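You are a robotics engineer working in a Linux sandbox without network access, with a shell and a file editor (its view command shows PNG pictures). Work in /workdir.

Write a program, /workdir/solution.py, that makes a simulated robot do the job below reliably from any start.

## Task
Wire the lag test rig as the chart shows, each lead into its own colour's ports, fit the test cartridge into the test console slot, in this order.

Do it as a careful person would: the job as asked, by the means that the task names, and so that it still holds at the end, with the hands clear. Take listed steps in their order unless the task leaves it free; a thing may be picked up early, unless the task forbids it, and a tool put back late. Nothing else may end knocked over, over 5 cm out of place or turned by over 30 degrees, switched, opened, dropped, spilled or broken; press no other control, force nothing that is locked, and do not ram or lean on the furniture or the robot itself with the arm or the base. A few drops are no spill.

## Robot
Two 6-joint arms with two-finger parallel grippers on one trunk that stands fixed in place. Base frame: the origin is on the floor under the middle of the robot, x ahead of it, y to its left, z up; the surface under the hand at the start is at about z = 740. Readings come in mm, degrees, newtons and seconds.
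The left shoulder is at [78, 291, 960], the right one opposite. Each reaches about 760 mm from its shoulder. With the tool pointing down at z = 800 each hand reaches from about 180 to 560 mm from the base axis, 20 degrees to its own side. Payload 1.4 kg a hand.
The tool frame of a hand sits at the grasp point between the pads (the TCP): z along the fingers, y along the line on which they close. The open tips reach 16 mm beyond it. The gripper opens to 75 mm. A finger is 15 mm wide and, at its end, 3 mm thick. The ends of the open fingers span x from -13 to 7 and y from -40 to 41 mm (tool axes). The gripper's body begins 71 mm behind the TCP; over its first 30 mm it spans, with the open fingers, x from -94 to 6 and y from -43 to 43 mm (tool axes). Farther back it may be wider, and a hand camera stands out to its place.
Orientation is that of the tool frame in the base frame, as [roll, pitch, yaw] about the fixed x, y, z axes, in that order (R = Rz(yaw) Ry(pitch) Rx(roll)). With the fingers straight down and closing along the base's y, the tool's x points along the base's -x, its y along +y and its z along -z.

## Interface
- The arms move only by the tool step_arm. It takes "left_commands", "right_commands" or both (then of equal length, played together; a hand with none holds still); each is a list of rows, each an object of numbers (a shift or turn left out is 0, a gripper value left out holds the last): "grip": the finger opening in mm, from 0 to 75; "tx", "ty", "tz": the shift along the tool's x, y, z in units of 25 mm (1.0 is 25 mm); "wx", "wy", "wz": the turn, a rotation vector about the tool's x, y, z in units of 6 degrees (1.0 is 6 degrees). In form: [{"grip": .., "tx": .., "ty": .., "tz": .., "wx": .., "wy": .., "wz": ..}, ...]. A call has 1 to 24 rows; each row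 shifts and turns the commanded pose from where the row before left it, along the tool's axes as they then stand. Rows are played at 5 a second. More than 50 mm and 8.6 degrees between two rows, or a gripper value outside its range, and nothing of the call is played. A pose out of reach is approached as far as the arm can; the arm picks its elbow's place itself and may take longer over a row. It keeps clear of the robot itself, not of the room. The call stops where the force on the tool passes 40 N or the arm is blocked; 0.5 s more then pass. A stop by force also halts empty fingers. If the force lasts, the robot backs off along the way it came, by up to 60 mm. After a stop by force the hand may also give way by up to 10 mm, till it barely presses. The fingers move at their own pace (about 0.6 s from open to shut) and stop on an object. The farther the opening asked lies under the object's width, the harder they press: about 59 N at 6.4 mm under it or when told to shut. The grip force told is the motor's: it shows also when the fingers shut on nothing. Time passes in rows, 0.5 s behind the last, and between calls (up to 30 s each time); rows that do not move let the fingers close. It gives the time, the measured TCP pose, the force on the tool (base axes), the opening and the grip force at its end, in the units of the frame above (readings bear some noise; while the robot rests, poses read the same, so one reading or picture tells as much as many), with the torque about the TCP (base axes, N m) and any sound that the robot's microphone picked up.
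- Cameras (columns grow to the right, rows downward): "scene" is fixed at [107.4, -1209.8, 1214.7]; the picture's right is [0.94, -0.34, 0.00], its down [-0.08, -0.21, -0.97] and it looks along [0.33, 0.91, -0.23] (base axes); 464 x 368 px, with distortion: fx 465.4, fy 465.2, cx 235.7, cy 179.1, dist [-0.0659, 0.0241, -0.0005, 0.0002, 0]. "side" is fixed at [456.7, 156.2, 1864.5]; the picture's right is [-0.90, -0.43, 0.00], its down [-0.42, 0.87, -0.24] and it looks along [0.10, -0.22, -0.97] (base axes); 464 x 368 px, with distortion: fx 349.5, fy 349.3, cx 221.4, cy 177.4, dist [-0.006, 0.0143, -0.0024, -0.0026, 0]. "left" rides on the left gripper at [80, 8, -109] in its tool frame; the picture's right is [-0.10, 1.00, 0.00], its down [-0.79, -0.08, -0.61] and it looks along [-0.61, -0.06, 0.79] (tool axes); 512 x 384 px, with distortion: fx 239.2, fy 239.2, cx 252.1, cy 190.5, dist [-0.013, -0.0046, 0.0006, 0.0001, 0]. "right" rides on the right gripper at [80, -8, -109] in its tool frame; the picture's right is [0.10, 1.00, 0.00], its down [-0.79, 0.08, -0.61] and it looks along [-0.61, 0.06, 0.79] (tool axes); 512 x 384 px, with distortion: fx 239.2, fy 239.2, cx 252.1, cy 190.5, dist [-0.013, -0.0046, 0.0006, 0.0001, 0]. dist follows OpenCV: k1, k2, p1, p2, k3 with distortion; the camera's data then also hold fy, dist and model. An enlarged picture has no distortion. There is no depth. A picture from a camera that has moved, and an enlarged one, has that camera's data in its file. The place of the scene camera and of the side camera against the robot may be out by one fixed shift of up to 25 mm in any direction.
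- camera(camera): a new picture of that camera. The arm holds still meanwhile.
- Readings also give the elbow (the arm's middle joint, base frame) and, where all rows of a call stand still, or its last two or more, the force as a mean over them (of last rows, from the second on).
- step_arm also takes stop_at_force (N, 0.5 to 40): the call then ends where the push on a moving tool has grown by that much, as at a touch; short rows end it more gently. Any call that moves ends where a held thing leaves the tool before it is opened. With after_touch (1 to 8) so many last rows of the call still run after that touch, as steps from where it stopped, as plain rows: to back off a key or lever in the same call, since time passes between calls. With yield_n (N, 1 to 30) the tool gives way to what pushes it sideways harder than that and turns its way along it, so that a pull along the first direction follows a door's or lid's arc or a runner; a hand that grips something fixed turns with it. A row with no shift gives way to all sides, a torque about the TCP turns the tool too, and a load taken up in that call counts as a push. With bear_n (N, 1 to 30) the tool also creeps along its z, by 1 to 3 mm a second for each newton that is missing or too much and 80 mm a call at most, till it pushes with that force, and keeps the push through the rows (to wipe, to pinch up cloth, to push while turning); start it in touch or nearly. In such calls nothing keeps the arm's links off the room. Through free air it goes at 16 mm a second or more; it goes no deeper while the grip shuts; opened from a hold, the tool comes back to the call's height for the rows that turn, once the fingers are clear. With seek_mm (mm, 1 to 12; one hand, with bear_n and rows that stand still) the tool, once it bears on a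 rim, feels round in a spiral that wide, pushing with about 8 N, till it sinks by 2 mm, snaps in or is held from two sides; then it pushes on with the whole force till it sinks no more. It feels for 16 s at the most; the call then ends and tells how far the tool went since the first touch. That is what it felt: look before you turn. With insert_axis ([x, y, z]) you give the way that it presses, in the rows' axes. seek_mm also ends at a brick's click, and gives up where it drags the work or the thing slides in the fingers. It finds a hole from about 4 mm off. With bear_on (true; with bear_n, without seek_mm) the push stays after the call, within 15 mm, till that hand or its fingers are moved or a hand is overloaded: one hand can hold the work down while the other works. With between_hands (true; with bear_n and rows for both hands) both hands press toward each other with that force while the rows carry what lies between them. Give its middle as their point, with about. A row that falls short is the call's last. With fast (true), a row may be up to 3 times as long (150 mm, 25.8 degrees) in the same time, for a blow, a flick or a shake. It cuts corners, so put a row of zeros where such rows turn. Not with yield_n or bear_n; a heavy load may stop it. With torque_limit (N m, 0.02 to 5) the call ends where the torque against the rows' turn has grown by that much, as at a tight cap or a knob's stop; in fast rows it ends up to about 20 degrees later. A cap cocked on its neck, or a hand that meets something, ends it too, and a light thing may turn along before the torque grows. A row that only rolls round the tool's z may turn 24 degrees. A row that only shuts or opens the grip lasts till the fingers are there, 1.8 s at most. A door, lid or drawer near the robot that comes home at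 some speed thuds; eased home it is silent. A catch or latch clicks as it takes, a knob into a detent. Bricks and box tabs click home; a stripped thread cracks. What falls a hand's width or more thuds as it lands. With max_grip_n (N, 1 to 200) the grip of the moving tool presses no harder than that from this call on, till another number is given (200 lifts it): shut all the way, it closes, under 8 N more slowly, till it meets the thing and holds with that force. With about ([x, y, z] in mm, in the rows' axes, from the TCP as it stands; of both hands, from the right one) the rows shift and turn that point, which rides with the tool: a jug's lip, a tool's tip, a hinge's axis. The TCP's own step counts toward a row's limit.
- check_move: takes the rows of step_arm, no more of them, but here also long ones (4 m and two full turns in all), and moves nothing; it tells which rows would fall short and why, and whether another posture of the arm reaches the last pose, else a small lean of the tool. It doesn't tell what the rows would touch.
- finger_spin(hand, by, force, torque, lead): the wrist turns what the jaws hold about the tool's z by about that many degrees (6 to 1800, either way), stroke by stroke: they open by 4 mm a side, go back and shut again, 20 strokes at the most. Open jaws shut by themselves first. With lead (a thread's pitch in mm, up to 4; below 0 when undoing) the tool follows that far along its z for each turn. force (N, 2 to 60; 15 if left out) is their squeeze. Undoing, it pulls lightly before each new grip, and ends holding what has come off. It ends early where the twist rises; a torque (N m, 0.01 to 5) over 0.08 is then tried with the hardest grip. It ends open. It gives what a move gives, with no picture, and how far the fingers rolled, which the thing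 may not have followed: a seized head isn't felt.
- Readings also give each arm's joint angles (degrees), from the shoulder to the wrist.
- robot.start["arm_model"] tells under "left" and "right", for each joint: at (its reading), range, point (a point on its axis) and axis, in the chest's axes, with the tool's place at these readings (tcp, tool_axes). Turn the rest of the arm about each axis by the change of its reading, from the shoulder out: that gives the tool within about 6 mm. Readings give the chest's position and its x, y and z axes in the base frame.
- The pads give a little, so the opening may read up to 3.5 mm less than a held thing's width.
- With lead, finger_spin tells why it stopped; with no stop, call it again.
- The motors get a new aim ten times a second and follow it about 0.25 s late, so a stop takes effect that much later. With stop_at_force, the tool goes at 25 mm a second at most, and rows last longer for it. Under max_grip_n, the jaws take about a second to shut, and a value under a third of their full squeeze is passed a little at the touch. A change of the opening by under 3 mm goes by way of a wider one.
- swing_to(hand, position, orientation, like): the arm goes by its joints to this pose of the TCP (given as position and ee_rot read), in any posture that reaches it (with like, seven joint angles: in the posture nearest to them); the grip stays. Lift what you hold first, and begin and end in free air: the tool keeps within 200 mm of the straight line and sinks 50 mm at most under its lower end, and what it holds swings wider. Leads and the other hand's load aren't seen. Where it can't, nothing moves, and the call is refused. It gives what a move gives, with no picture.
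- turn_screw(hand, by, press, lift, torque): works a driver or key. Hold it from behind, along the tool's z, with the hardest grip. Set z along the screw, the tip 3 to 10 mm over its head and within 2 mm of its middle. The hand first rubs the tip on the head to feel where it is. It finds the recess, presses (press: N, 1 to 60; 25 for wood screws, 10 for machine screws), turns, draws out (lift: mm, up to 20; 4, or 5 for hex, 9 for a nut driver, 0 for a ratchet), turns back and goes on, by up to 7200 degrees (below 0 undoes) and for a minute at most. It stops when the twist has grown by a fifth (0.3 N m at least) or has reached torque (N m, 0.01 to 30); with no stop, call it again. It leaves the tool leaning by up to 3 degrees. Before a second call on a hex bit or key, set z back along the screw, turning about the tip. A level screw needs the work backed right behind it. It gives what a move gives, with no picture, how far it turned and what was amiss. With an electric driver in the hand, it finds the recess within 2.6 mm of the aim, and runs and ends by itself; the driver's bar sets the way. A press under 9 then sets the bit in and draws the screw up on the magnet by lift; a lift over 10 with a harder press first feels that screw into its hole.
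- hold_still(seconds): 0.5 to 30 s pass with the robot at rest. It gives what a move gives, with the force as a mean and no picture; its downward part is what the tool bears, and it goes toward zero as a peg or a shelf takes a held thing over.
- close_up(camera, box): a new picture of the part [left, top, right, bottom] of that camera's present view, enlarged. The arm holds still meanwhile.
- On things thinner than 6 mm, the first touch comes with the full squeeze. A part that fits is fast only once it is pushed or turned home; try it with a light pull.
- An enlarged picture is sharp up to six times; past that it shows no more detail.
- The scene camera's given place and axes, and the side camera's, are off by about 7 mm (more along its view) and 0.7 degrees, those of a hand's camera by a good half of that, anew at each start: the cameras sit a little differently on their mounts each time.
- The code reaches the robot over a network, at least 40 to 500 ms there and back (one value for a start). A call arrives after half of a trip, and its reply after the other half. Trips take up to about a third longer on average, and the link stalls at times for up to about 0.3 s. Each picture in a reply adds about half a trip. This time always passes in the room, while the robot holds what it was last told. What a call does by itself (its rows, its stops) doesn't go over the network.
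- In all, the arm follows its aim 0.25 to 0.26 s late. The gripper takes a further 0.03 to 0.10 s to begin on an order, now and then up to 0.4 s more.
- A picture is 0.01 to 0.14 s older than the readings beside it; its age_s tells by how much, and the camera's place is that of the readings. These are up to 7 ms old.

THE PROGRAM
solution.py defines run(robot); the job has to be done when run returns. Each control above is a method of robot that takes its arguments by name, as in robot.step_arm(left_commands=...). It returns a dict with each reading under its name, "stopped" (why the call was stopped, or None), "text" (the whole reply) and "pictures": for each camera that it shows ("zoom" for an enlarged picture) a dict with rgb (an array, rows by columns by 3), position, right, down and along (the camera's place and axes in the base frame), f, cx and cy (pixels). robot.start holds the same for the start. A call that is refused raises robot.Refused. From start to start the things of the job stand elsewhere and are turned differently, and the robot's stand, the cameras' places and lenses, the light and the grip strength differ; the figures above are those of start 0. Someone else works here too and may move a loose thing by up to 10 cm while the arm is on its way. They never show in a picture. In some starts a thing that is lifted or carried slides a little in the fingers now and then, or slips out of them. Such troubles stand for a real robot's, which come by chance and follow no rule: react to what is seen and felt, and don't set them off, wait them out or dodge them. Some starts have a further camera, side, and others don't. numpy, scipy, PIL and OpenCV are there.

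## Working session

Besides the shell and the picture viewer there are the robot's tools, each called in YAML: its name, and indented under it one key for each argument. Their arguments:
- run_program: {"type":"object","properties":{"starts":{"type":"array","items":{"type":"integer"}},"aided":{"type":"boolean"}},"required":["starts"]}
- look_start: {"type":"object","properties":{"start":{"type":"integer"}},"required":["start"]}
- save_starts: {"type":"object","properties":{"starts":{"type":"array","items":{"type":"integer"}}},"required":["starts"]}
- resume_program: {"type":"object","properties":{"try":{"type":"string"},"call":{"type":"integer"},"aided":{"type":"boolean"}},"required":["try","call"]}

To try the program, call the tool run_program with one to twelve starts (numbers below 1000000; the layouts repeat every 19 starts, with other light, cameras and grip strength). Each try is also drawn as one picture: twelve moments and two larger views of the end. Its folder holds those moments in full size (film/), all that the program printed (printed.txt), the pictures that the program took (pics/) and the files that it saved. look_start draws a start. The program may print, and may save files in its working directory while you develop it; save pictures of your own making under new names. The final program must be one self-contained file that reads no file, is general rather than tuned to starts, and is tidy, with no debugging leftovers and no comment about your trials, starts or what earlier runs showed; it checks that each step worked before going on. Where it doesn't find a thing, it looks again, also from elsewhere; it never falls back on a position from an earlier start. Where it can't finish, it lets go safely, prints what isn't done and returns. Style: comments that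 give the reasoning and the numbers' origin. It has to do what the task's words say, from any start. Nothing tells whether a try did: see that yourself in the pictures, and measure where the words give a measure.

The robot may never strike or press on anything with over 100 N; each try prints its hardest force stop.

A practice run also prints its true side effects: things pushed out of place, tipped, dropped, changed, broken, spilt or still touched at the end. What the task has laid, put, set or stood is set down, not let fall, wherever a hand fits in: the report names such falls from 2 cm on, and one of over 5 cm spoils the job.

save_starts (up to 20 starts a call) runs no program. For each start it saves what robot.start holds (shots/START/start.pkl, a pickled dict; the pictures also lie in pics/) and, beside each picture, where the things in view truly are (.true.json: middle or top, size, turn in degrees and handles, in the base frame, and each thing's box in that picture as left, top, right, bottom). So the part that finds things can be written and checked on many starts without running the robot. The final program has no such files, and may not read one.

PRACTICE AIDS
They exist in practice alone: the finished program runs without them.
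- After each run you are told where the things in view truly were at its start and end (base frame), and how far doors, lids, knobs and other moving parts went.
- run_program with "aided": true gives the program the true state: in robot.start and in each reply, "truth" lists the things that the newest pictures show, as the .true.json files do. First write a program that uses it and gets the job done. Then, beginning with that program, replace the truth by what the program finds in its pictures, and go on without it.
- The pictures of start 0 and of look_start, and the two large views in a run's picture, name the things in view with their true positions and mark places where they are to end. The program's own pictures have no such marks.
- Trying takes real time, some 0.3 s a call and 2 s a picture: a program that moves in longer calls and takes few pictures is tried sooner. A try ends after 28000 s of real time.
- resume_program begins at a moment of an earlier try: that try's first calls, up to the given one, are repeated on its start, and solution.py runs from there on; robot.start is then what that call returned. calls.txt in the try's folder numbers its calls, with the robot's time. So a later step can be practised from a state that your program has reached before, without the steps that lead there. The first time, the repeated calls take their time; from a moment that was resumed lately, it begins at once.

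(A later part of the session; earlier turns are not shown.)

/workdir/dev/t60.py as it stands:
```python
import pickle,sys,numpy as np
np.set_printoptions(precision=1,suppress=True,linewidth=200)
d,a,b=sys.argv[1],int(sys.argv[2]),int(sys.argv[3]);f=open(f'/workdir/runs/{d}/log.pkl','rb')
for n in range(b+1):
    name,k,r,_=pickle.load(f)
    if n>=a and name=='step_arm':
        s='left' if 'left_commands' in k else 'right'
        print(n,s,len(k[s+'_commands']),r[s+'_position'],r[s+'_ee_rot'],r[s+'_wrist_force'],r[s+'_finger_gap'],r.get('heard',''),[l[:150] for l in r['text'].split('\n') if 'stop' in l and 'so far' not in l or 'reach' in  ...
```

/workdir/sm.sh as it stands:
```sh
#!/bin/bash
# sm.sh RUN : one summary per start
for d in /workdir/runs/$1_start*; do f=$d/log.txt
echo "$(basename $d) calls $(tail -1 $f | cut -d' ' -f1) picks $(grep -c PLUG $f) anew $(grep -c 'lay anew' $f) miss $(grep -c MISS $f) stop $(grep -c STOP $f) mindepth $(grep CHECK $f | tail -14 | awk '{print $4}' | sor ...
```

```bash
cd /workdir; cp final_v1.py solution.py; ./sm.sh 039 2>&1 | cut -c1-170; grep -H "HELD\|resync" runs/039*/log.txt; for s in 40023 40027 40029; do n=$(grep -n " STOP " runs/039_start$s/log.txt | head -1 | cut -d: -f1); echo == $s; sed -n "$((n-14)),$((n+3))p" runs/039_start$s/log.txt | grep -v "nudge\|align" | cut -c1-150; done; grep -E "took|carried|slot|enter|FAILED fit|stood|seat" runs/039_start40030/log.txt | tail -22 | cut -c1-150; grep -B1 CHECK runs/039_start40019/log.txt | grep port | tail -4
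```

```text
039_start40015 calls [665] picks 19 anew 4 miss 0 stop 0 mindepth 12.15 | 
039_start40016 calls [752] picks 21 anew 7 miss 6 stop 0 mindepth 13.21 | 
039_start40018 calls [699] picks 17 anew 3 miss 11 stop 0 mindepth 12.34 | 
039_start40019 calls [669] picks 17 anew 3 miss 7 stop 0 mindepth 12.66 | 
039_start40021 calls [779] picks 22 anew 6 miss 4 stop 0 mindepth 13.32 | [401] SNAG [426] SNAG 
039_start40023 calls [755] picks 21 anew 5 miss 3 stop 1 mindepth 13.35 | [512] left arm: stopped in row 5 (left hand): arm  [635] SNAG 
039_start40024 calls [618] picks 16 anew 2 miss 0 stop 0 mindepth 12.68 | 
039_start40025 calls [675] picks 19 anew 4 miss 0 stop 0 mindepth 13.13 | [366] green plug GONE 
039_start40027 calls [738] picks 20 anew 4 miss 2 stop 1 mindepth 12.5 | [199] SNAG [313] left arm: stopped in row 2 (left hand): forc 
039_start40029 calls [617] picks 17 anew 2 miss 0 stop 1 mindepth 13.13 | [324] right arm: stopped in row 1 (right hand): fo 
039_start40030 calls [667] picks 18 anew 3 miss 0 stop 0 mindepth 13.26 | [475] shut beside green lead [614] fit cartridge lands sooner than it should 
039_start40032 calls [693] picks 18 anew 4 miss 3 stop 0 mindepth 12.54 | 
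runs/039_start40023/log.txt:[519] resync [-0.2  -1.05  1.07 -0.72  0.15 -0.16]
runs/039_start40027/log.txt:[319] resync [-0.11  0.32  0.16  0.06 -0.08 -0.15]
runs/039_start40029/log.txt:[329] resync [ 0.09 -0.02  0.14 -0.01  0.22 -0.06]
== 40023
[500] hold [ 9.62  0.08 -0.73  0.14 -0.79] 0.86 0.94
[500] snag 0.0
[503] hold [ 9.42  0.1  -0.6   0.22 -0.76] 0.85 1.0
[503]   ring 1 [ 0.4  -1.27] 0.05
[503]   ring ok
[503]   settle [ 2.07  2.89 -4.24] [0. 0. 0.]
[504]   settle [-0.32  1.51  0.33] [-0.38  1.97 -0.24]
[505]   settle [-0.05 -0.62  0.08] [-0.93  1.82 -0.53]
[507] feel [ 2.77  2.69 -0.4 ]
[508] push 8 [ 7.48  2.59 -0.06] 
[509] push 11 [8.44 2.71 0.16] 
[510] push 13 [8.92 2.89 0.11] 
[511] push 15 [9.23 3.33 0.71] 
[512] STOP ['t: 819.2', "left joints allow a turn about the tool's z of: [120.0, -120.0]", 'stops so far: 1', 'stopped in row 5 (left hand): the arm w
[512] FAILED next_plug left arm: stopped in row 5 (left hand): the arm was blocked; the commanded pose is now the measured one
[516] CKPT
[519] resync [-0.2  -1.05  1.07 -0.72  0.15 -0.16]
== 40027
[300]   plug blue [ -50.08 -221.27    5.82] [-0.1  -0.06] 0.06 0.01
[300] PORT 8
[300] PLUG blue left [-115.81 -177.17    7.64] [-73.37  -0.43] cost 3.21 True 31 19.6 4.0
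[303] hover [-1.58 -0.06  2.11] 0.37 0.88 163
[304]   settle [-1.2  0.1  0. ] [ 0.02  0.1  -0.06]
[305]   settle [ 0.29 -0.64  0.06] [-0.67 -0.28 -1.36]
[306] down [-1.27 -0.84  1.73]
[309] strayed 0.5 0.9
[309]   settle [ 0.3   2.47 -0.  ] [-0.31 -0.56 -0.21]
[310]   settle [ 0.43 -0.19  0.02] [-0.39  0.16  0.14]
[311] short [ 0.1   2.56 10.34]
[312] down [1.21 3.24 9.68]
[313] STOP ['t: 537.3', "left joints allow a turn about the tool's z of: [50.0, -190.0]", 'stops so far: 1, the hardest at 40 N', 'stopped in row 2 (l
[313] FAILED next_plug left arm: stopped in row 2 (left hand): the force on the tool passed its limit at 40 N (the readings are from after the stop); 
[316] CKPT
[319] resync [-0.11  0.32  0.16  0.06 -0.08 -0.15]
== 40029
[316]   plug black [-242.47 -600.22    6.24] [34.24 -2.02] 2.3 0.77
[316]   plug black [-204.57 -643.52    5.48] [27.13 -3.24] 2.24 0.74
[316]   plug black [-218.1  -639.47    8.19] [36.67  0.67] 0.61 0.44
[316] PORT 10
[316] PLUG black right [-242.47 -600.22    6.24] [34.24 -2.02] cost 0.98 False 24 19.6 None
[319] hover [2.09 1.37 1.74] 0.54 0.78 160
[319]   settle [ 1.92  1.21 -0.  ] [-0.02 -0.23  0.51]
[320]   settle [-0.57  1.26 -0.19] [-0.74  0.82  0.3 ]
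[321]   settle [ 0.36  0.12 -0.08] [-0.93  0.18  1.07]
[322] short [-2.69  0.34  4.76]
[323] down [-2.76  0.59  4.36]
[324] STOP ['t: 508.7', "right joints allow a turn about the tool's z of: [140.0, -110.0]", 'stops so far: 1, the hardest at 40 N', 'stopped in row 1 
[324] FAILED next_plug right arm: stopped in row 1 (right hand): the force on the tool passed its limit at 40 N (the readings are from after the stop)
[326] CKPT
[329] resync [ 0.09 -0.02  0.14 -0.01  0.22 -0.06]
[60] stood [-0.25  0.8   4.65]
[597] took 15.2 [-0.69  0.    1.66 -0.    0.15  0.  ]
[599] carried [ 1.03 -0.46  2.25 -0.12 -0.96  0.34] 0.74 [0.65 0.22 1.73 0.21 0.55 0.25]
[599] enter 4.0
[602] carried [-1.29  0.29  2.17 -0.32 -0.9   0.04] 0.65 [0.28 0.16 0.86 0.11 0.29 0.24]
[602] slot [-0.91 -0.69  0.01] 0.84 [ 6.31  4.07 14.56] -0.68 [ -3.72  51.98  52.88  69.41  90.7  -93.53]
[611] carried [-1.31  0.29  2.17 -0.33 -0.84  0.02] 0.63 [0.28 0.16 0.87 0.11 0.28 0.24]
[611] slot [-1.39  0.35  0.07] 0.76 [ 5.53 -0.57  6.56] -0.13 [ -3.72  52.77  53.22  68.91  89.61 -92.98]
[613] carried [-1.33  0.29  1.45 -0.36 -0.81  0.01] 0.72 [0.27 0.16 0.73 0.11 0.28 0.24]
[613] slot [-1.27  0.74 -0.05] 0.78 [ 6.03 -1.26  5.88] -0.18 [ -3.73  52.96  52.85  69.09  89.57 -92.96]
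[614] FAILED fit the cartridge lands sooner than it should
[618] carried [-0.51  0.25 -2.28 -0.23  0.81 -0.06] 0.79 [0.66 0.21 1.77 0.2  0.41 0.28]
[621] stood [1.95 1.24 2.87]
[631] took 15.2 [ 0.3   0.   -1.49  0.   -0.05 -0.  ]
[633] carried [ 0.96  0.32 -1.15  0.32  0.17 -0.16] 0.68 [0.32 0.16 0.85 0.15 0.22 0.21]
[633] enter 4.0
[636] carried [ 0.8   0.22 -0.93  0.24  0.26 -0.15] 0.92 [0.29 0.12 0.78 0.11 0.21 0.16]
[636] slot [-1.   -0.96  0.03] 0.84 [10.4   5.11 14.08] -0.14 [ -4.27  52.57  51.12  70.22  89.76 -93.53]
[645] carried [ 2.1   0.4  -2.34  0.    0.24 -0.15] 0.94 [0.2  0.16 0.5  0.12 0.23 0.24]
[645] slot [-0.92 -0.07  0.26] 0.86 [  0.27  -1.   -11.7 ] 0.18 [ -4.28  55.93  49.98  71.67  88.75 -93.16]
[658] seat [ 0.26 -2.05  0.99  0.09  0.64 -0.1 ] 0.82 [0.28 0.15 0.14 0.18 0.3  0.35]
[666] seat [-0.46  0.44 -0.37 -0.06  0.58 -0.16] 0.82 [0.26 0.15 0.14 0.18 0.28 0.33]
[631]   port 0 [14.03  0.33  0.14] 0.96 1.0
[631]   port 1 [12.66  0.77  0.09] 0.97 0.66
[631]   port 2 [14.1   0.08  0.03] 0.92 1.0
[631]   port 3 [13.4   0.72 -0.61] 0.91 0.64
```

```bash
cd /workdir; ls; wc -l src/*; cat src/p_wire.py
```

```text
build.py
dev
ed.py
fails.sh
final_v1.py
mont.py
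pics
pushes.py
runs
seg.sh
shots
sm.sh
solution.py
src
src_v1
src_v2
src_v3
src_v4
src_v5
src_v6
start0
tmp
touches.py
   115 src/a_head.py
   317 src/b_arm.py
   112 src/c_picture.py
   243 src/d_rig.py
    92 src/e_edges.py
    91 src/f_plug.py
    56 src/g_cartridge.py
   141 src/h_scene.py
   243 src/m_job.py
   158 src/n_grasp.py
   420 src/p_wire.py
   257 src/r_fit.py
    26 src/z_run.py
  2271 total
# --------------------------------------------------------------------------------------- wiring
WIGGLE, NOD = np.array([0, 0, 0, 0, 2.5, 0]), np.array([0, 0.8, 0, 0, 0, 0])     # about friction's size
LIGHT_TOUCH = np.array([0, 0, 0, -2.2, 0, 0])   # the wrist's pitch alone then presses with 1 N
MOST_LEAD = 136.0           # a command 150 mm from the hand stops the arm as blocked
HOME = 11.5                 # a pin is 14 mm deep when home, and 9.5 at most before the port's catch


class Wiring:
    def __init__(self, place):
        self.place, self.rig = place, place.rig
        self.loose = {colour: [] for colour in COLOURS}     # where the loose plugs were last seen
        self.covers = collections.Counter()                 # (upper, lower): a loose lead on another
        self.lost = collections.Counter()                   # how often a lead was looked for in vain
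        self.stuck = collections.Counter()                  # by port: how often its plug stuck halfway
        self.made_way = set()                               # ports before which room has been made
        self.missed_at = np.zeros(3)                        # where a plug last failed to show from close by
        self.tried = collections.defaultdict(list)          # by port: the grasps at its plug so far

    # ---- finding
    def open_ports(self, colour):
        return [index for index in ports_of(colour) if index not in self.place.plugged]

    def take_stock(self, arm):
        """Note the plugs in that arm's half of the bench, and the leads that lie on or by them."""
        for y in (110, -90):
            point = self.rig.world([-125, self.place.middle(arm) + arm.sign * y, 0])
            self.place.face(arm, point, 320)
            scene = Scene(self.place, point, [self.place.zoom(arm, point, 2)])
            for colour, known in self.loose.items():
                for plug in scene.loose_plugs(colour)[:2]:
                    if len(known) < 2 and all(norm(plug[:2] - other[:2]) > 12 for other in known):
                        known.append(plug)
                        near = plug[:3] + patch(range(0, 42, 2), range(-14, 15)) @ rot(plug[3] * Z).T
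                        for other in set(COLOURS) - {colour}:
                            self.covers[other, colour] += 10 * (scene.shows(other, near[None]) > 0.3).mean()

    def pairs(self, colour):
        """The lead's loose plugs, each with its port: the left one goes left, so as not to twist it."""
        plugs, ports = self.loose[colour], self.open_ports(colour)
        if len(plugs) == 2:
            left = rot(90 * Z) @ (level(plugs[0][3]) + level(plugs[1][3]) + 0.5 * X)
            return list(zip(sorted(plugs, key=lambda plug: -plug[:3] @ left), ports))
        return [(plug, min(ports, key=lambda index: norm(self.rig.port(index) - plug[:3]))) for plug in plugs if ports]

    def order(self):
        """The order of leads in which the wired ones are least in the way of the rest."""
        def hinders(first, later):
            # A wired lead is a U, 185 mm deep, whose bend stays near where it lay.
            ends = np.array([-PORTS[index][1] for index in ports_of(first)])
            bends = [self.rig.local(plug[:3] - 160 * level(plug[3]))[1] for plug in self.loose[first]]
            bend = np.clip(np.mean(bends + [ends.mean()]), ends[1] - 20, ends[0] + 20)
            xs, cost = np.linspace(-185, 0, 60), self.covers[later, first]
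            for end, (plug, index) in itertools.product(ends, self.pairs(later)):
                ys = end + (bend - end) * ramp(xs, -40, -185) ** 1.6
                at, tail = (self.rig.local(plug[:3] - back * level(plug[3])) for back in (0, 90))
                cost += (1 + ramp(at[0], -110, -50)) / (1 + (np.hypot(xs - at[0], ys - at[1]).min() / 20) ** 3)
                # Worst is a plug that has to be carried over a cable that its own passes under.
                sides = np.array([point[1] - np.interp(point[0], xs, ys) for point in (at, tail)])
                sides *= np.sign(-PORTS[index][1] - end)
                cost += 3 * ramp(sides[0], 10, -10) * ramp(sides[1], -20, 10) * ramp(at[0], -190, -160)
            return cost

        cost = {pair: hinders(*pair) for pair in itertools.permutations(COLOURS, 2)}
        return min(itertools.permutations(COLOURS),
                   key=lambda order: sum(map(cost.get, itertools.combinations(order, 2))))

    def locate(self, colour):
        """Look for the lead's loose plugs: where they were, at its ports, then ever farther off."""
        before_ports = self.rig.world([-100, -np.mean([PORTS[i][1] for i in ports_of(colour)]), PLUG_RADIUS])
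        known, count = self.loose[colour], len(self.open_ports(colour))
        points = [np.r_[np.mean(known, 0)[:2], before_ports[2]]] if known else []
        for point in points + [before_ports + [x, y, 0] for x, y in [(20, 0), (-110, 0), (-30, -150), (-30, 150)]]:
            plugs = []
            for _ in range(2):
                point = self.rig.world(np.clip(self.rig.local(point), [-240, -720, 0], [-60, 10, PLUG_RADIUS]))
                scene = self.place.look_around(point)
                plugs = scene.loose_plugs(colour, plugs + known, 1.4 if self.lost[colour] else 1.7)[:count]
                if not plugs or norm(np.mean(plugs, 0)[:2] - point[:2]) < 70:
                    break
                point = np.mean(plugs, 0)[:3]
            if plugs:
                # A plug that is hidden just now is taken to lie where it did.
                known = sorted(known, key=lambda old: -norm(old[:3] - plugs[0][:3]))
                self.loose[colour] = (plugs + known * (len(known) == 2))[:count]
                near = [plug for other in COLOURS for plug in self.loose[other]
                        if scene.shows(other, plug[None, None, :3]) > 0.3]
                return [LeadEnd(self.place, scene, colour, plug, near) for plug in plugs]
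        self.lost[colour] += 1
        raise Failed(f"no loose {colour} plug is to be seen")

    def choose(self, colour):
        """Which plug goes next, into which port, and by which grasp."""
        ends, choices = self.locate(colour), []
        pairs = self.pairs(colour)
        for end, (k, (plug, index)) in itertools.product(ends, enumerate(pairs)):
            grasp = end.best_grasp(index, self.tried[index]) if plug is end.plug else None
            if grasp:
                # The other plug stays put only if this one goes away from it; else it is pushed to the fronts.
                apart = (1 - 2 * k) * (self.rig.port(index) - pairs[k - 1][0][:3])[1]
                choices.append((grasp.cost + 1.5 * ramp(apart, 150, -20), end, index, grasp))
        if not choices:
            raise Failed(f"neither hand gets at the {colour} plug")
        return min(choices, key=lambda choice: choice[0])[1:]

    # ---- picking up and laying down
    def lower(self, grasp, target):
        """Line the fingers up over the target, then go straight down, slowly at the last."""
        arm, point = grasp.arm, grasp.point
        weights = np.diag([0.5, 1, 0.15]) @ rot((90 - heading(grasp.axes[:, 1])) * Z)
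        arm.settle(point, np.r_[target[:2], arm.where(point)[2]], grasp.axes, 1.0, weights, 4)
        drop = (arm.where(point) - target)[2]
        arm.shift(*(min(left - drop, 0) * Z for left in (6, 4, 2, 0)), step=6, rest=3)
        if (arm.where(point) - target)[2] > 3:  # the soft wrist gives way to a mere brush with a cable
            log("short", weights @ (arm.where(point) - target) / [0.5, 1, 0.15])  # DEV
            arm.shift(target - arm.where(point), step=2, rest=3)
        log("down", weights @ (arm.where(point) - target) / [0.5, 1, 0.15])  # DEV

    def strayed(self, end, grasp, aside):
        """From right over it: how far the lead lies to the side of its line, moved by aside."""
        picture = self.place.zoom(grasp.arm, grasp.target, 2.5)
        own = colour_maps(self.rig.balanced(picture), picture.scale(grasp.target))[end.colour] * picture.clear(0.5)
        offsets = np.arange(-14, 14.1, 0.5)[:, None] * level(heading(grasp.axes[:, 1]))
        points = end.line[grasp.back - 6:grasp.back + 12] + aside + offsets[:, None]
        profile = ndimage.gaussian_filter1d(picture.sample(picture.project(points), own).mean(1), grasp.width / 2)
        best = (profile - norm(offsets) / 80).argmax()
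        log("strayed", offsets[best] @ grasp.axes[:, 1], profile[best])  # DEV
        return offsets[best] * (profile[best] > 0.25)

    def pick(self, end, index, grasp):
        arm, point, axes, plug = grasp.arm, grasp.point, grasp.axes, end.plug
        self.tried[index].append(grasp)
        log("PLUG", end.colour, arm.side, self.rig.local(plug[:3]), plug[3:], "cost", grasp.cost, grasp.direct, grasp.back, grasp.opening, None if grasp.entry is None else (grasp.entry - grasp.target) @ axes[:, 1])  # DEV
        height = max(grasp.target[2] + 20, end.top(grasp.target[None], 45) + 15)
        self.place.travel(arm, putting(point, np.r_[grasp.target[:2], height], axes), grip=grasp.opening)
        # A last look from close by: is it still there, and how far to the side?
        picture = self.place.zoom(arm, plug[:3], 4)
        fit = Fit([(picture, picture.clear(1))], lying, plug_outline, plug, [3, 3, 2, 5, 4], 4)
        shift = (fit.values[:3] - plug[:3]) @ rot(plug[3] * Z)
        log("hover", shift, fit.values[3] - plug[3], fit.share(), len(fit.parts))  # DEV
        # If the look round has twice found it here, other leads merely hide it from this side.
        if len(fit.parts) > 60 and (fit.share() < 0.45 or norm(shift) > 9) and norm(plug[:3] - self.missed_at) > 6:
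            self.missed_at = plug[:3]
            raise Failed(f"the {end.colour} plug no longer shows where it lay")
        aside = (fit.values[:3] - plug[:3]) * (fit.share() > 0.55 and norm(shift) < 9)
        # Too low a grasp does no harm; from too high a one the round body slips out.
        aside[2] = max(aside[2] - 1.5, self.rig.bench + PLUG_RADIUS - grasp.target[2])
        if grasp.entry is not None:
            arm.move(putting(point, np.r_[grasp.entry[:2], height] + aside, axes), grip=1, step=8)
            self.lower(grasp, grasp.entry + aside)
            arm.move(putting(point, np.r_[grasp.target[:2], grasp.entry[2]] + aside, axes), step=5, rest=1)
            arm.grip(grasp.opening)
        if grasp.entry is not None or grasp.width < 8:      # parting the cables may have moved this one
            aside = aside + self.strayed(end, grasp, aside)
        self.lower(grasp, grasp.target + aside - 0.5 * Z)
        if grasp.width < 8 and grasp.target[2] < self.rig.bench + 9:    # a thin cable is taken off the bench itself
            arm.ease_to(arm.pressing(FINGERTIP, -3 * Z, 2, 1), rest=2)
            log("pressed", arm.where(point) - grasp.target - aside)  # DEV
            arm.ease_to(arm.at_rest)
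            self.place.zoom(arm, grasp.target, 4)  # DEV
        arm.grip(0)
        log("closed", arm.gap)  # DEV
        # The pads give: the opening reads 10 on a plug, 2 on a cable, and 13 on a plug and another's pin.
        if not 0.4 < arm.gap < grasp.width + 0.5:
            raise Failed(f"the fingers have shut beside the {end.colour} lead, or on more than it")

    def lift(self, end, grasp, goal):
        """Draw the plug out from under other leads, and raise it over all that lies on its way."""
        way_out = end.way_out(grasp)
        top = end.top(np.linspace(grasp.target, goal, 12), 45)
        rise = np.clip(top + 22, self.rig.bench + 36, self.rig.bench + 80) - grasp.target[2]
        log("lift", way_out, rise)  # DEV
        grasp.arm.shift(4 * Z, way_out + 5 * Z, way_out + max(rise, 8) * Z, step=12)

    def carry(self, arm, p, r):
        """Take the held plug over to that pose, by stages; if the lead holds the hand back, return."""
        start, axes = arm.pose()
        way, turn = np.r_[p[:2], max(p[2], start[2])] - start, rotvec(r @ axes.T)
        for share in np.linspace(0, 1, int(norm(way) / 45) + 2)[1:]:
            arm.move((start + share * way, rot(share * turn) @ axes), step=16, rest=1, insist=False)
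            if arm.bend > 6:                    # a free lead bends the wrist by 1 to 4 degrees
                arm.move((start, axes), step=16, insist=False)
                raise Failed("the lead has caught on something")

    def lay_anew(self, end, index, grasp):
        """Put the lifted plug on a free spot, from where it can be taken directly."""
        spot, (p, r) = end.free_spot(index, grasp)
        log("lay anew", self.rig.local(spot[:3]), spot[3])  # DEV
        self.carry(grasp.arm, p, r)
        grasp.arm.move((p + 13 * Z, r), step=14, rest=1)
        grasp.arm.move((p + Z, r), step=3)
        end.plug[:4] = spot
        self.place.let_go(grasp.arm)
        # A wired lead that the fingers have dragged along drops off them once it is back in its place.
        over = np.r_[grasp.target[:2], self.rig.bench + 115]
        grasp.arm.move(putting(grasp.point, over, grasp.axes), step=25, insist=False)

    def make_way(self, colour):
        """Lay back the other leads' plugs that lie right before this lead's ports."""
        for index, other in itertools.product(self.open_ports(colour), COLOURS):
            def in_the_way(plug):
                return norm((plug[:2] - self.rig.port(index)[:2]) / [85, 26]) < 1

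            if other != colour and (index, other) not in self.made_way and any(map(in_the_way, self.loose[other])):
                self.made_way.add((index, other))
                log("MAKE WAY", index, other)  # DEV
                for end in [end for end in self.locate(other) if in_the_way(end.plug)][:1]:
                    goal = next(port for plug, port in self.pairs(other) if plug is end.plug)
                    grasp = end.best_grasp(goal)
                    if grasp:
                        self.pick(end, goal, grasp)
                        self.lift(end, grasp, grasp.target - 60 * X)
                        self.lay_anew(end, goal, grasp)
                        self.tried[goal].clear()

    # ---- the plug in the fingers
    def pin_picture(self, arm, hold):
        tip, axes = in_hand(hold)
        picture = self.place.zoom(arm, arm.where(tip - 8 * axes[:, 0]), 5)
        picture.gap = 2 * PLUG_RADIUS           # the pads give, so the opening reads too small
        return picture

    def measure_hold(self, picture, hold, reach=3.0):
        """How the plug lies in the fingers; if it isn't as expected, it may have slid or turned."""
        view = [(picture, picture.clear(0.4))]
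        fit = Fit(view, held, plug_outline, hold, [4, 0.7, 3, 2, 8], reach)
        if fit.share() < 0.72:
            fit = max([fit] + [Fit(view, held, plug_outline, [hold[0] + x, 0, z, 0, rise], [4, 0.7, 3, 2, 8], 3)
                               for x in (-6, 0, 6) for z in (-3, 2) for rise in (-12, 0, 12)], key=Fit.share)
        log("hold", fit.values, fit.share(), fit.share(PIN))  # DEV
        return fit.values if fit.share() > 0.55 else None

    def snagged(self, picture, colour, hold):
        """Whether another lead shows on the held plug's body; it would be dragged and kinked."""
        tip, axes = held(picture, hold)
        body, nose = (picture.cover([tip + np.vstack([5.6 * CIRCLE - back * X for back in (18, rear)]) @ axes.T], 0)
                      * picture.clear(0.5) > 0 for rear in (38, 20))
        rgb = cv2.GaussianBlur(self.rig.balanced(picture), (0, 0), 3)
        shares = [(hue_strength(rgb, hue)[body] > 0.4).mean() for other, hue in HUES.items() if other != colour]
        if colour in HUES:                      # black and white have no hue, but nor has the gloss on its nose
            shares.append((hue_strength(rgb, HUES[colour])[body & ~nose] < 0.12).mean() - 0.05)
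        log("snag", max(shares))  # DEV
        return max(shares) > 0.15

    # ---- plugging in
    def depth(self, arm, index, tip):
        return (arm.where(tip) - self.rig.port(index)) @ self.rig.axes[:, 0]

    def aim(self, arm, index, hold):
        """From one picture: the hold, the tip's place from the hole's middle, and, supposing that
        the pin's round end rests on the front, how far off the hole it does."""
        picture, inward = self.pin_picture(arm, hold), self.rig.axes[:, 0]
        seen = self.measure_hold(picture, hold, 1.5)
        if seen is None:
            raise Failed("the plug does not show between the fingers")
        # Against the port's rings the pin's end is uncertain, so only a real slide is taken over.
        hold = seen if norm(in_hand(seen)[0] - in_hand(hold)[0]) > 1.2 else hold
        tip, axes = held(picture, hold)
        hole = self.rig.fit_ring(picture, index, picture.clear(0.3, plug_pieces(tip, axes)), 3.5)
        log("  noring" if hole is None else "  ring ok", lvl=2)  # DEV
        hole = self.rig.port(index) if hole is None else hole
        ray = tip - 1.6 * axes[:, 0] - picture.eye
        resting = picture.eye + ray * ((hole - picture.eye) @ inward - 1.6) / (ray @ inward)
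        return hold, tip - hole, resting + 1.6 * inward - hole

    def touch(self, arm, index, hold, allowance):
        """Line the pin up and swing it onto the hole by the wrist's pitch alone; returns the hold.

        With all other joints stuck in their friction, this swing is exact and meets the front softly.
        It raises the plug's nose by 3 degrees, so the plug starts that much nose down.
        """
        tip, inward = in_hand(hold)[0], self.rig.axes[:, 0]
        axes = rot(3 * self.rig.axes[:, 1]) @ self.place.home_pose(index, hold)[1]
        lever = -arm.jacobian(arm.q, tip)[:3, 3]
        swing = unit(lever)
        start = -0.1 * inward - 7 * swing + 0.3 * Z
        arm.move(putting(tip, self.rig.port(index) + start, axes), step=7, rest=3)
        hold, offset, _ = self.aim(arm, index, hold)
        tip = in_hand(hold)[0]
        hole = arm.where(tip) - offset + allowance
        if arm.settle(tip, hole + start, arm.pose()[1], 0.8, np.eye(3) - 0.85 * np.outer(swing, swing), 6) > 12:
            raise Failed("something keeps the plug from its port")
        angle = ((hole - arm.where(tip)) @ swing + 1) / norm(lever)
        step = LIGHT_TOUCH - angle * np.eye(6)[3]
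        arm.play([arm.at_rest + share * step for share in (0.5, 0.75, 1)], rest=1)
        return hold

    def push_home(self, arm, index, tip):
        """Press harder and harder, shaking the joints out of their friction, till the port snaps."""
        arm.heard = ""
        for force in (8, 11, 13, 15, 17, 19, 21, 23):
            command = arm.pressing(tip, force * self.rig.axes[:, 0], 3, 1)
            excess = max(1, norm(arm.forward(command)[0] - arm.forward(arm.q)[0]) / MOST_LEAD)
            command = arm.q + (command - arm.q) / excess
            arm.ease_to(command, [command + NOD, command - np.roll(NOD, 1), command])
            log("push", force, (arm.where(tip) - self.rig.port(index)) @ self.rig.axes, arm.heard)  # DEV
            if "snap" in arm.heard or self.depth(arm, index, tip) < 2.5 or excess > 1.15:
                break
        depth = PIN_LENGTH if "snap" in arm.heard else min(self.depth(arm, index, tip), HOME - 1)
        if depth > 5:
            self.place.plugged[index] = depth
            arm.ease_to(arm.at_rest)
            self.place.let_go(arm)

    def pull_out(self, arm, index, tip):
        """Pull harder and harder, in small steps, since the soft wrist springs back as the pin comes free."""
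        for force in np.arange(4, 14, 1.5):
            command = arm.pressing(tip, force * self.rig.axes @ [-1, 0, 0.1], 3, 1)
            arm.ease_to(command, [command + NOD, command - np.roll(NOD, 1), command])
            log("pull", force, (arm.where(tip) - self.rig.port(index)) @ self.rig.axes)  # DEV
            if self.depth(arm, index, tip) < 2:
                del self.place.plugged[index]
                arm.ease_to(arm.at_rest)
                return arm.shift(-20 * X, -30 * X + 12 * Z, step=8)
        raise Failed("the plug neither goes home nor comes out")

    def plug_in(self, arm, index, hold):
        self.carry(arm, *self.place.home_pose(index, hold, -18))
        allowance = np.zeros(3)                 # a miss tends to repeat itself, so the next aim allows for it
        for _ in range(5):
            hold = self.touch(arm, index, hold, allowance)
            for slides in range(3):
                # The hole's chamfer takes the pin from 2 mm off; a sideways wiggle widens that.
                tip = in_hand(hold)[0]
                command = arm.pressing(tip, 4.5 * self.rig.axes[:, 0])
                arm.ease_to(command, [command + side * WIGGLE + nod * NOD for side in (1, -1) for nod in (0, 1)]
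                            + [command])
                log("feel", (arm.where(tip) - self.rig.port(index)) @ self.rig.axes)  # DEV
                if self.depth(arm, index, tip) > 1:
                    self.push_home(arm, index, tip)
                if index in self.place.plugged:
                    return
                arm.ease_to(arm.at_rest + LIGHT_TOUCH)
                hold, _, miss = self.aim(arm, index, hold)
                log("MISS", _ @ self.rig.axes, miss @ self.rig.axes)  # DEV
                if not slides and norm(miss) < 8:
                    allowance = np.clip(allowance - 0.7 * miss, -5, 5)
                if norm(miss) > 3:              # outside the raised rim, over which it won't slide
                    break
                # Slide the pin along the front, by elbow and wrist, till it drops into the hole.
                step = np.zeros(6)
                step[2:5] = np.linalg.lstsq(arm.jacobian(arm.q, in_hand(hold)[0])[:3, 2:5], -miss, rcond=0.05)[0]
                step *= abs(step) > [9, 9, 0.2, 0, 0.1, 9]
                command = arm.at_rest + LIGHT_TOUCH + np.sign(step) * [0, 0, 1.1, 0, 1.4, 0]
                arm.play([command + step / 2, command + step], rest=1)
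            arm.ease_to(arm.at_rest - LIGHT_TOUCH)
            arm.move(self.place.home_pose(index, hold, -20), step=10)
        raise Failed("the pin does not find its hole")

    def next_plug(self, colour):
        """Take one loose plug of that lead and plug it in, or lay it where that can be done."""
        end, index, grasp = self.choose(colour)
        log("PORT", index)  # DEV
        arm, hold = grasp.arm, np.array([grasp.back - HOLD_AT, 0, 0, 0, 0])
        self.pick(end, index, grasp)
        self.lift(end, grasp, self.rig.port(index) - 40 * X)
        picture = self.pin_picture(arm, hold)
        hold = self.measure_hold(picture, hold) if grasp.direct else None
        if hold is not None and self.snagged(picture, colour, hold):
            raise Failed("another lead has come up with the plug")
        if (hold is None or not self.place.serves(arm, index, hold)
                or self.place.room(*self.place.home_pose(index, hold), 12) < 0.5):
            return self.lay_anew(end, index, grasp)
        self.plug_in(arm, index, hold)
        self.loose[colour] = [other for other in self.loose[colour] if other is not end.plug]
        if self.place.plugged[index] < HOME:
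            self.check([index])

    def check(self, indices):
        """See which of these ports hold their plug, and push home any plug that sticks halfway."""
        scene = self.place.look_around(np.mean([self.rig.port(index) for index in indices], 0) - 45 * X)
        for index in indices:
            depth = scene.depth_in(index)
            log("CHECK", index, depth)  # DEV
            # The pictures give the depth to a millimetre; in doubt it counts whether the port snapped.
            limit = HOME - 1 if self.place.plugged.pop(index, 0) > HOME else HOME + 1
            if depth is not None:
                self.place.plugged[index] = PIN_LENGTH if depth > limit else min(depth, HOME - 1)
        for index in indices:
            if self.place.plugged.get(index, HOME) < HOME:
                self.finish(scene, index)

    def finish(self, scene, index):
        """Grasp a plug that sticks halfway anew and push it home; every third time, pull it out instead."""
        self.stuck[index] += 1
        pull, inward = self.stuck[index] % 3 == 0, self.rig.axes[:, 0]
        tip = self.rig.port(index) + self.place.plugged[index] * inward
        end = LeadEnd(self.place, scene, PORTS[index][0], np.r_[tip - HOLD_AT * inward, self.rig.pose[3], 0])
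        # With the hand lying flatter the soft wrist has a shorter lever, and presses harder.
        grasp = end.best_grasp(index, (), (31, 34), [(PITCH, 0, 0.2)] + [(44, 0, 0), (36, 0, 0.1)] * (not pull))
        if grasp is None:
            raise Failed("neither hand gets at the plug in its port")
        self.pick(end, index, grasp)
        arm, (p, r) = grasp.arm, grasp.arm.pose()
        if pull:
            self.pull_out(arm, index, (tip - p) @ r)
            self.loose[end.colour].append(end.plug)
            self.lay_anew(end, index, grasp)
        else:
            self.push_home(arm, index, (tip - p) @ r)
        if arm.squeezing:
            raise Failed("the plug does not go farther in")

    def missing(self):
        return [index for index in range(len(PORTS)) if self.place.plugged.get(index, 0) < HOME]

    def wire(self, order):
        """One round: wire what is open, then look at all ports."""
        log("ORDER", order, [len(v) for v in self.loose.values()])  # DEV
        self.lost.clear()
        for colour in order:
            for _ in range(7):
                if self.open_ports(colour) and self.lost[colour] < 2:
                    ckpt(self, colour)  # DEV
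                    self.place.attempt(self.make_way, colour)
                    self.place.attempt(self.next_plug, colour)
        for group in (range(10, 14), range(7, 10), range(4, 7), range(4)):
            ckpt(self, None)  # DEV
            self.place.attempt(self.check, group)
```

```bash
cd /workdir; python3 dev/t60.py 039_start40027 298 318; python3 dev/t60.py 039_start40029 314 328
```

```text
299 left 10 [381.1, 309.8, 887.6] [-179.8, 18.2, -177.6] [6.7, -0.1, -0.1] 9.9  []
301 left 16 [437.8, 216.9, 843.6] [179.1, 28.9, 108.4] [-8.5, 0.3, -1.0] 20.1  []
302 left 6 [441.1, 215.2, 796.7] [179.1, 28.9, 108.6] [1.0, 1.6, 3.1] 20.1  []
304 left 3 [443.7, 217.3, 796.7] [179.3, 28.8, 109.0] [-7.6, 0.3, 0.8] 0.0  []
305 left 2 [443.2, 218.3, 796.5] [179.4, 28.0, 110.2] [0.6, 0.1, -0.4] 0.0  []
306 left 10 [441.5, 218.1, 771.6] [179.6, 28.0, 110.2] [-0.8, -0.3, 2.0] 0.0  []
307 left 2 [437.0, 218.5, 769.1] [179.9, 28.2, 109.4] [6.3, -0.7, -1.4] 0.0  []
308 left 2 [437.3, 218.1, 769.4] [179.8, 28.2, 109.3] [4.4, -0.2, -2.2] 20.1  []
310 left 2 [439.5, 217.1, 769.5] [179.0, 28.4, 108.3] [-0.8, 0.0, 0.1] 20.1  []
311 left 8 [441.8, 216.9, 766.3] [178.4, 28.7, 108.0] [-1.6, 1.0, 10.7] 20.1  []
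312 left 9 [442.8, 215.8, 765.2] [178.3, 28.9, 108.6] [-1.7, 3.2, 16.0] 19.7  []
313 left 2 [450.9, 217.2, 757.5] [176.2, 29.2, 107.9] [0.0, 0.4, 1.8] 0.0  ['stopped in row 2 (left hand): the force on the tool passed its limit at 40 N (the readings are from after the stop); the commanded pose is now the mea']
314 left 2 [451.0, 217.2, 757.6] [176.2, 29.2, 107.9] [-0.6, 0.6, 1.2] 0.0  []
315 left 2 [453.1, 217.7, 758.0] [175.6, 29.2, 107.5] [-2.3, 0.5, 0.7] 9.9  []
316 left 6 [435.5, 218.5, 825.1] [176.0, 29.1, 107.6] [2.8, 0.9, -3.1] 9.9  []
317 left 19 [278.1, 275.2, 980.9] [179.9, 6.3, -176.8] [-0.2, -1.2, -4.1] 9.9  []
318 left 6 [305.8, 246.0, 1024.1] [-175.5, 20.3, 174.3] [0.4, 1.7, -4.0] 9.9  []
315 right 10 [275.3, -344.3, 882.9] [-179.0, 15.6, 179.5] [-4.7, 2.8, -2.3] 10.3  []
317 right 9 [321.3, -211.6, 841.6] [-179.7, 27.9, -147.8] [0.2, -1.2, 3.0] 19.2  []
318 right 8 [317.0, -212.7, 770.8] [-179.8, 27.2, -147.7] [0.5, -0.6, 3.3] 19.2  []
320 right 2 [321.1, -210.0, 772.6] [-179.8, 28.4, -147.6] [1.8, -0.3, -0.5] 19.2  []
321 right 2 [319.0, -210.2, 771.8] [179.5, 28.0, -148.9] [1.5, 0.4, 0.3] 19.2  []
322 right 9 [317.4, -210.7, 753.7] [179.5, 27.8, -148.9] [-4.9, -3.8, 17.6] 19.2  []
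323 right 6 [317.5, -210.5, 753.3] [179.6, 27.7, -148.9] [-13.7, -7.4, 29.7] 19.2  []
324 right 2 [318.1, -209.8, 754.2] [179.3, 27.9, -149.2] [-2.8, -0.4, 2.6] 15.2  ['stopped in row 1 (right hand): the force on the tool passed its limit at 40 N (the readings are from after the stop); the commanded pose is now the me']
325 right 2 [318.1, -209.8, 754.3] [179.3, 27.9, -149.2] [-1.0, -0.9, 3.1] 15.2  []
326 right 5 [314.8, -210.9, 773.1] [179.4, 28.0, -149.1] [0.2, -1.4, -4.3] 15.3  []
327 right 14 [272.7, -414.1, 978.3] [-178.9, 2.3, 178.8] [-1.9, 2.7, -2.8] 15.3  []
328 right 6 [318.3, -397.1, 1012.4] [-178.9, 15.5, 179.9] [0.0, -1.2, -3.6] 15.3  []
```

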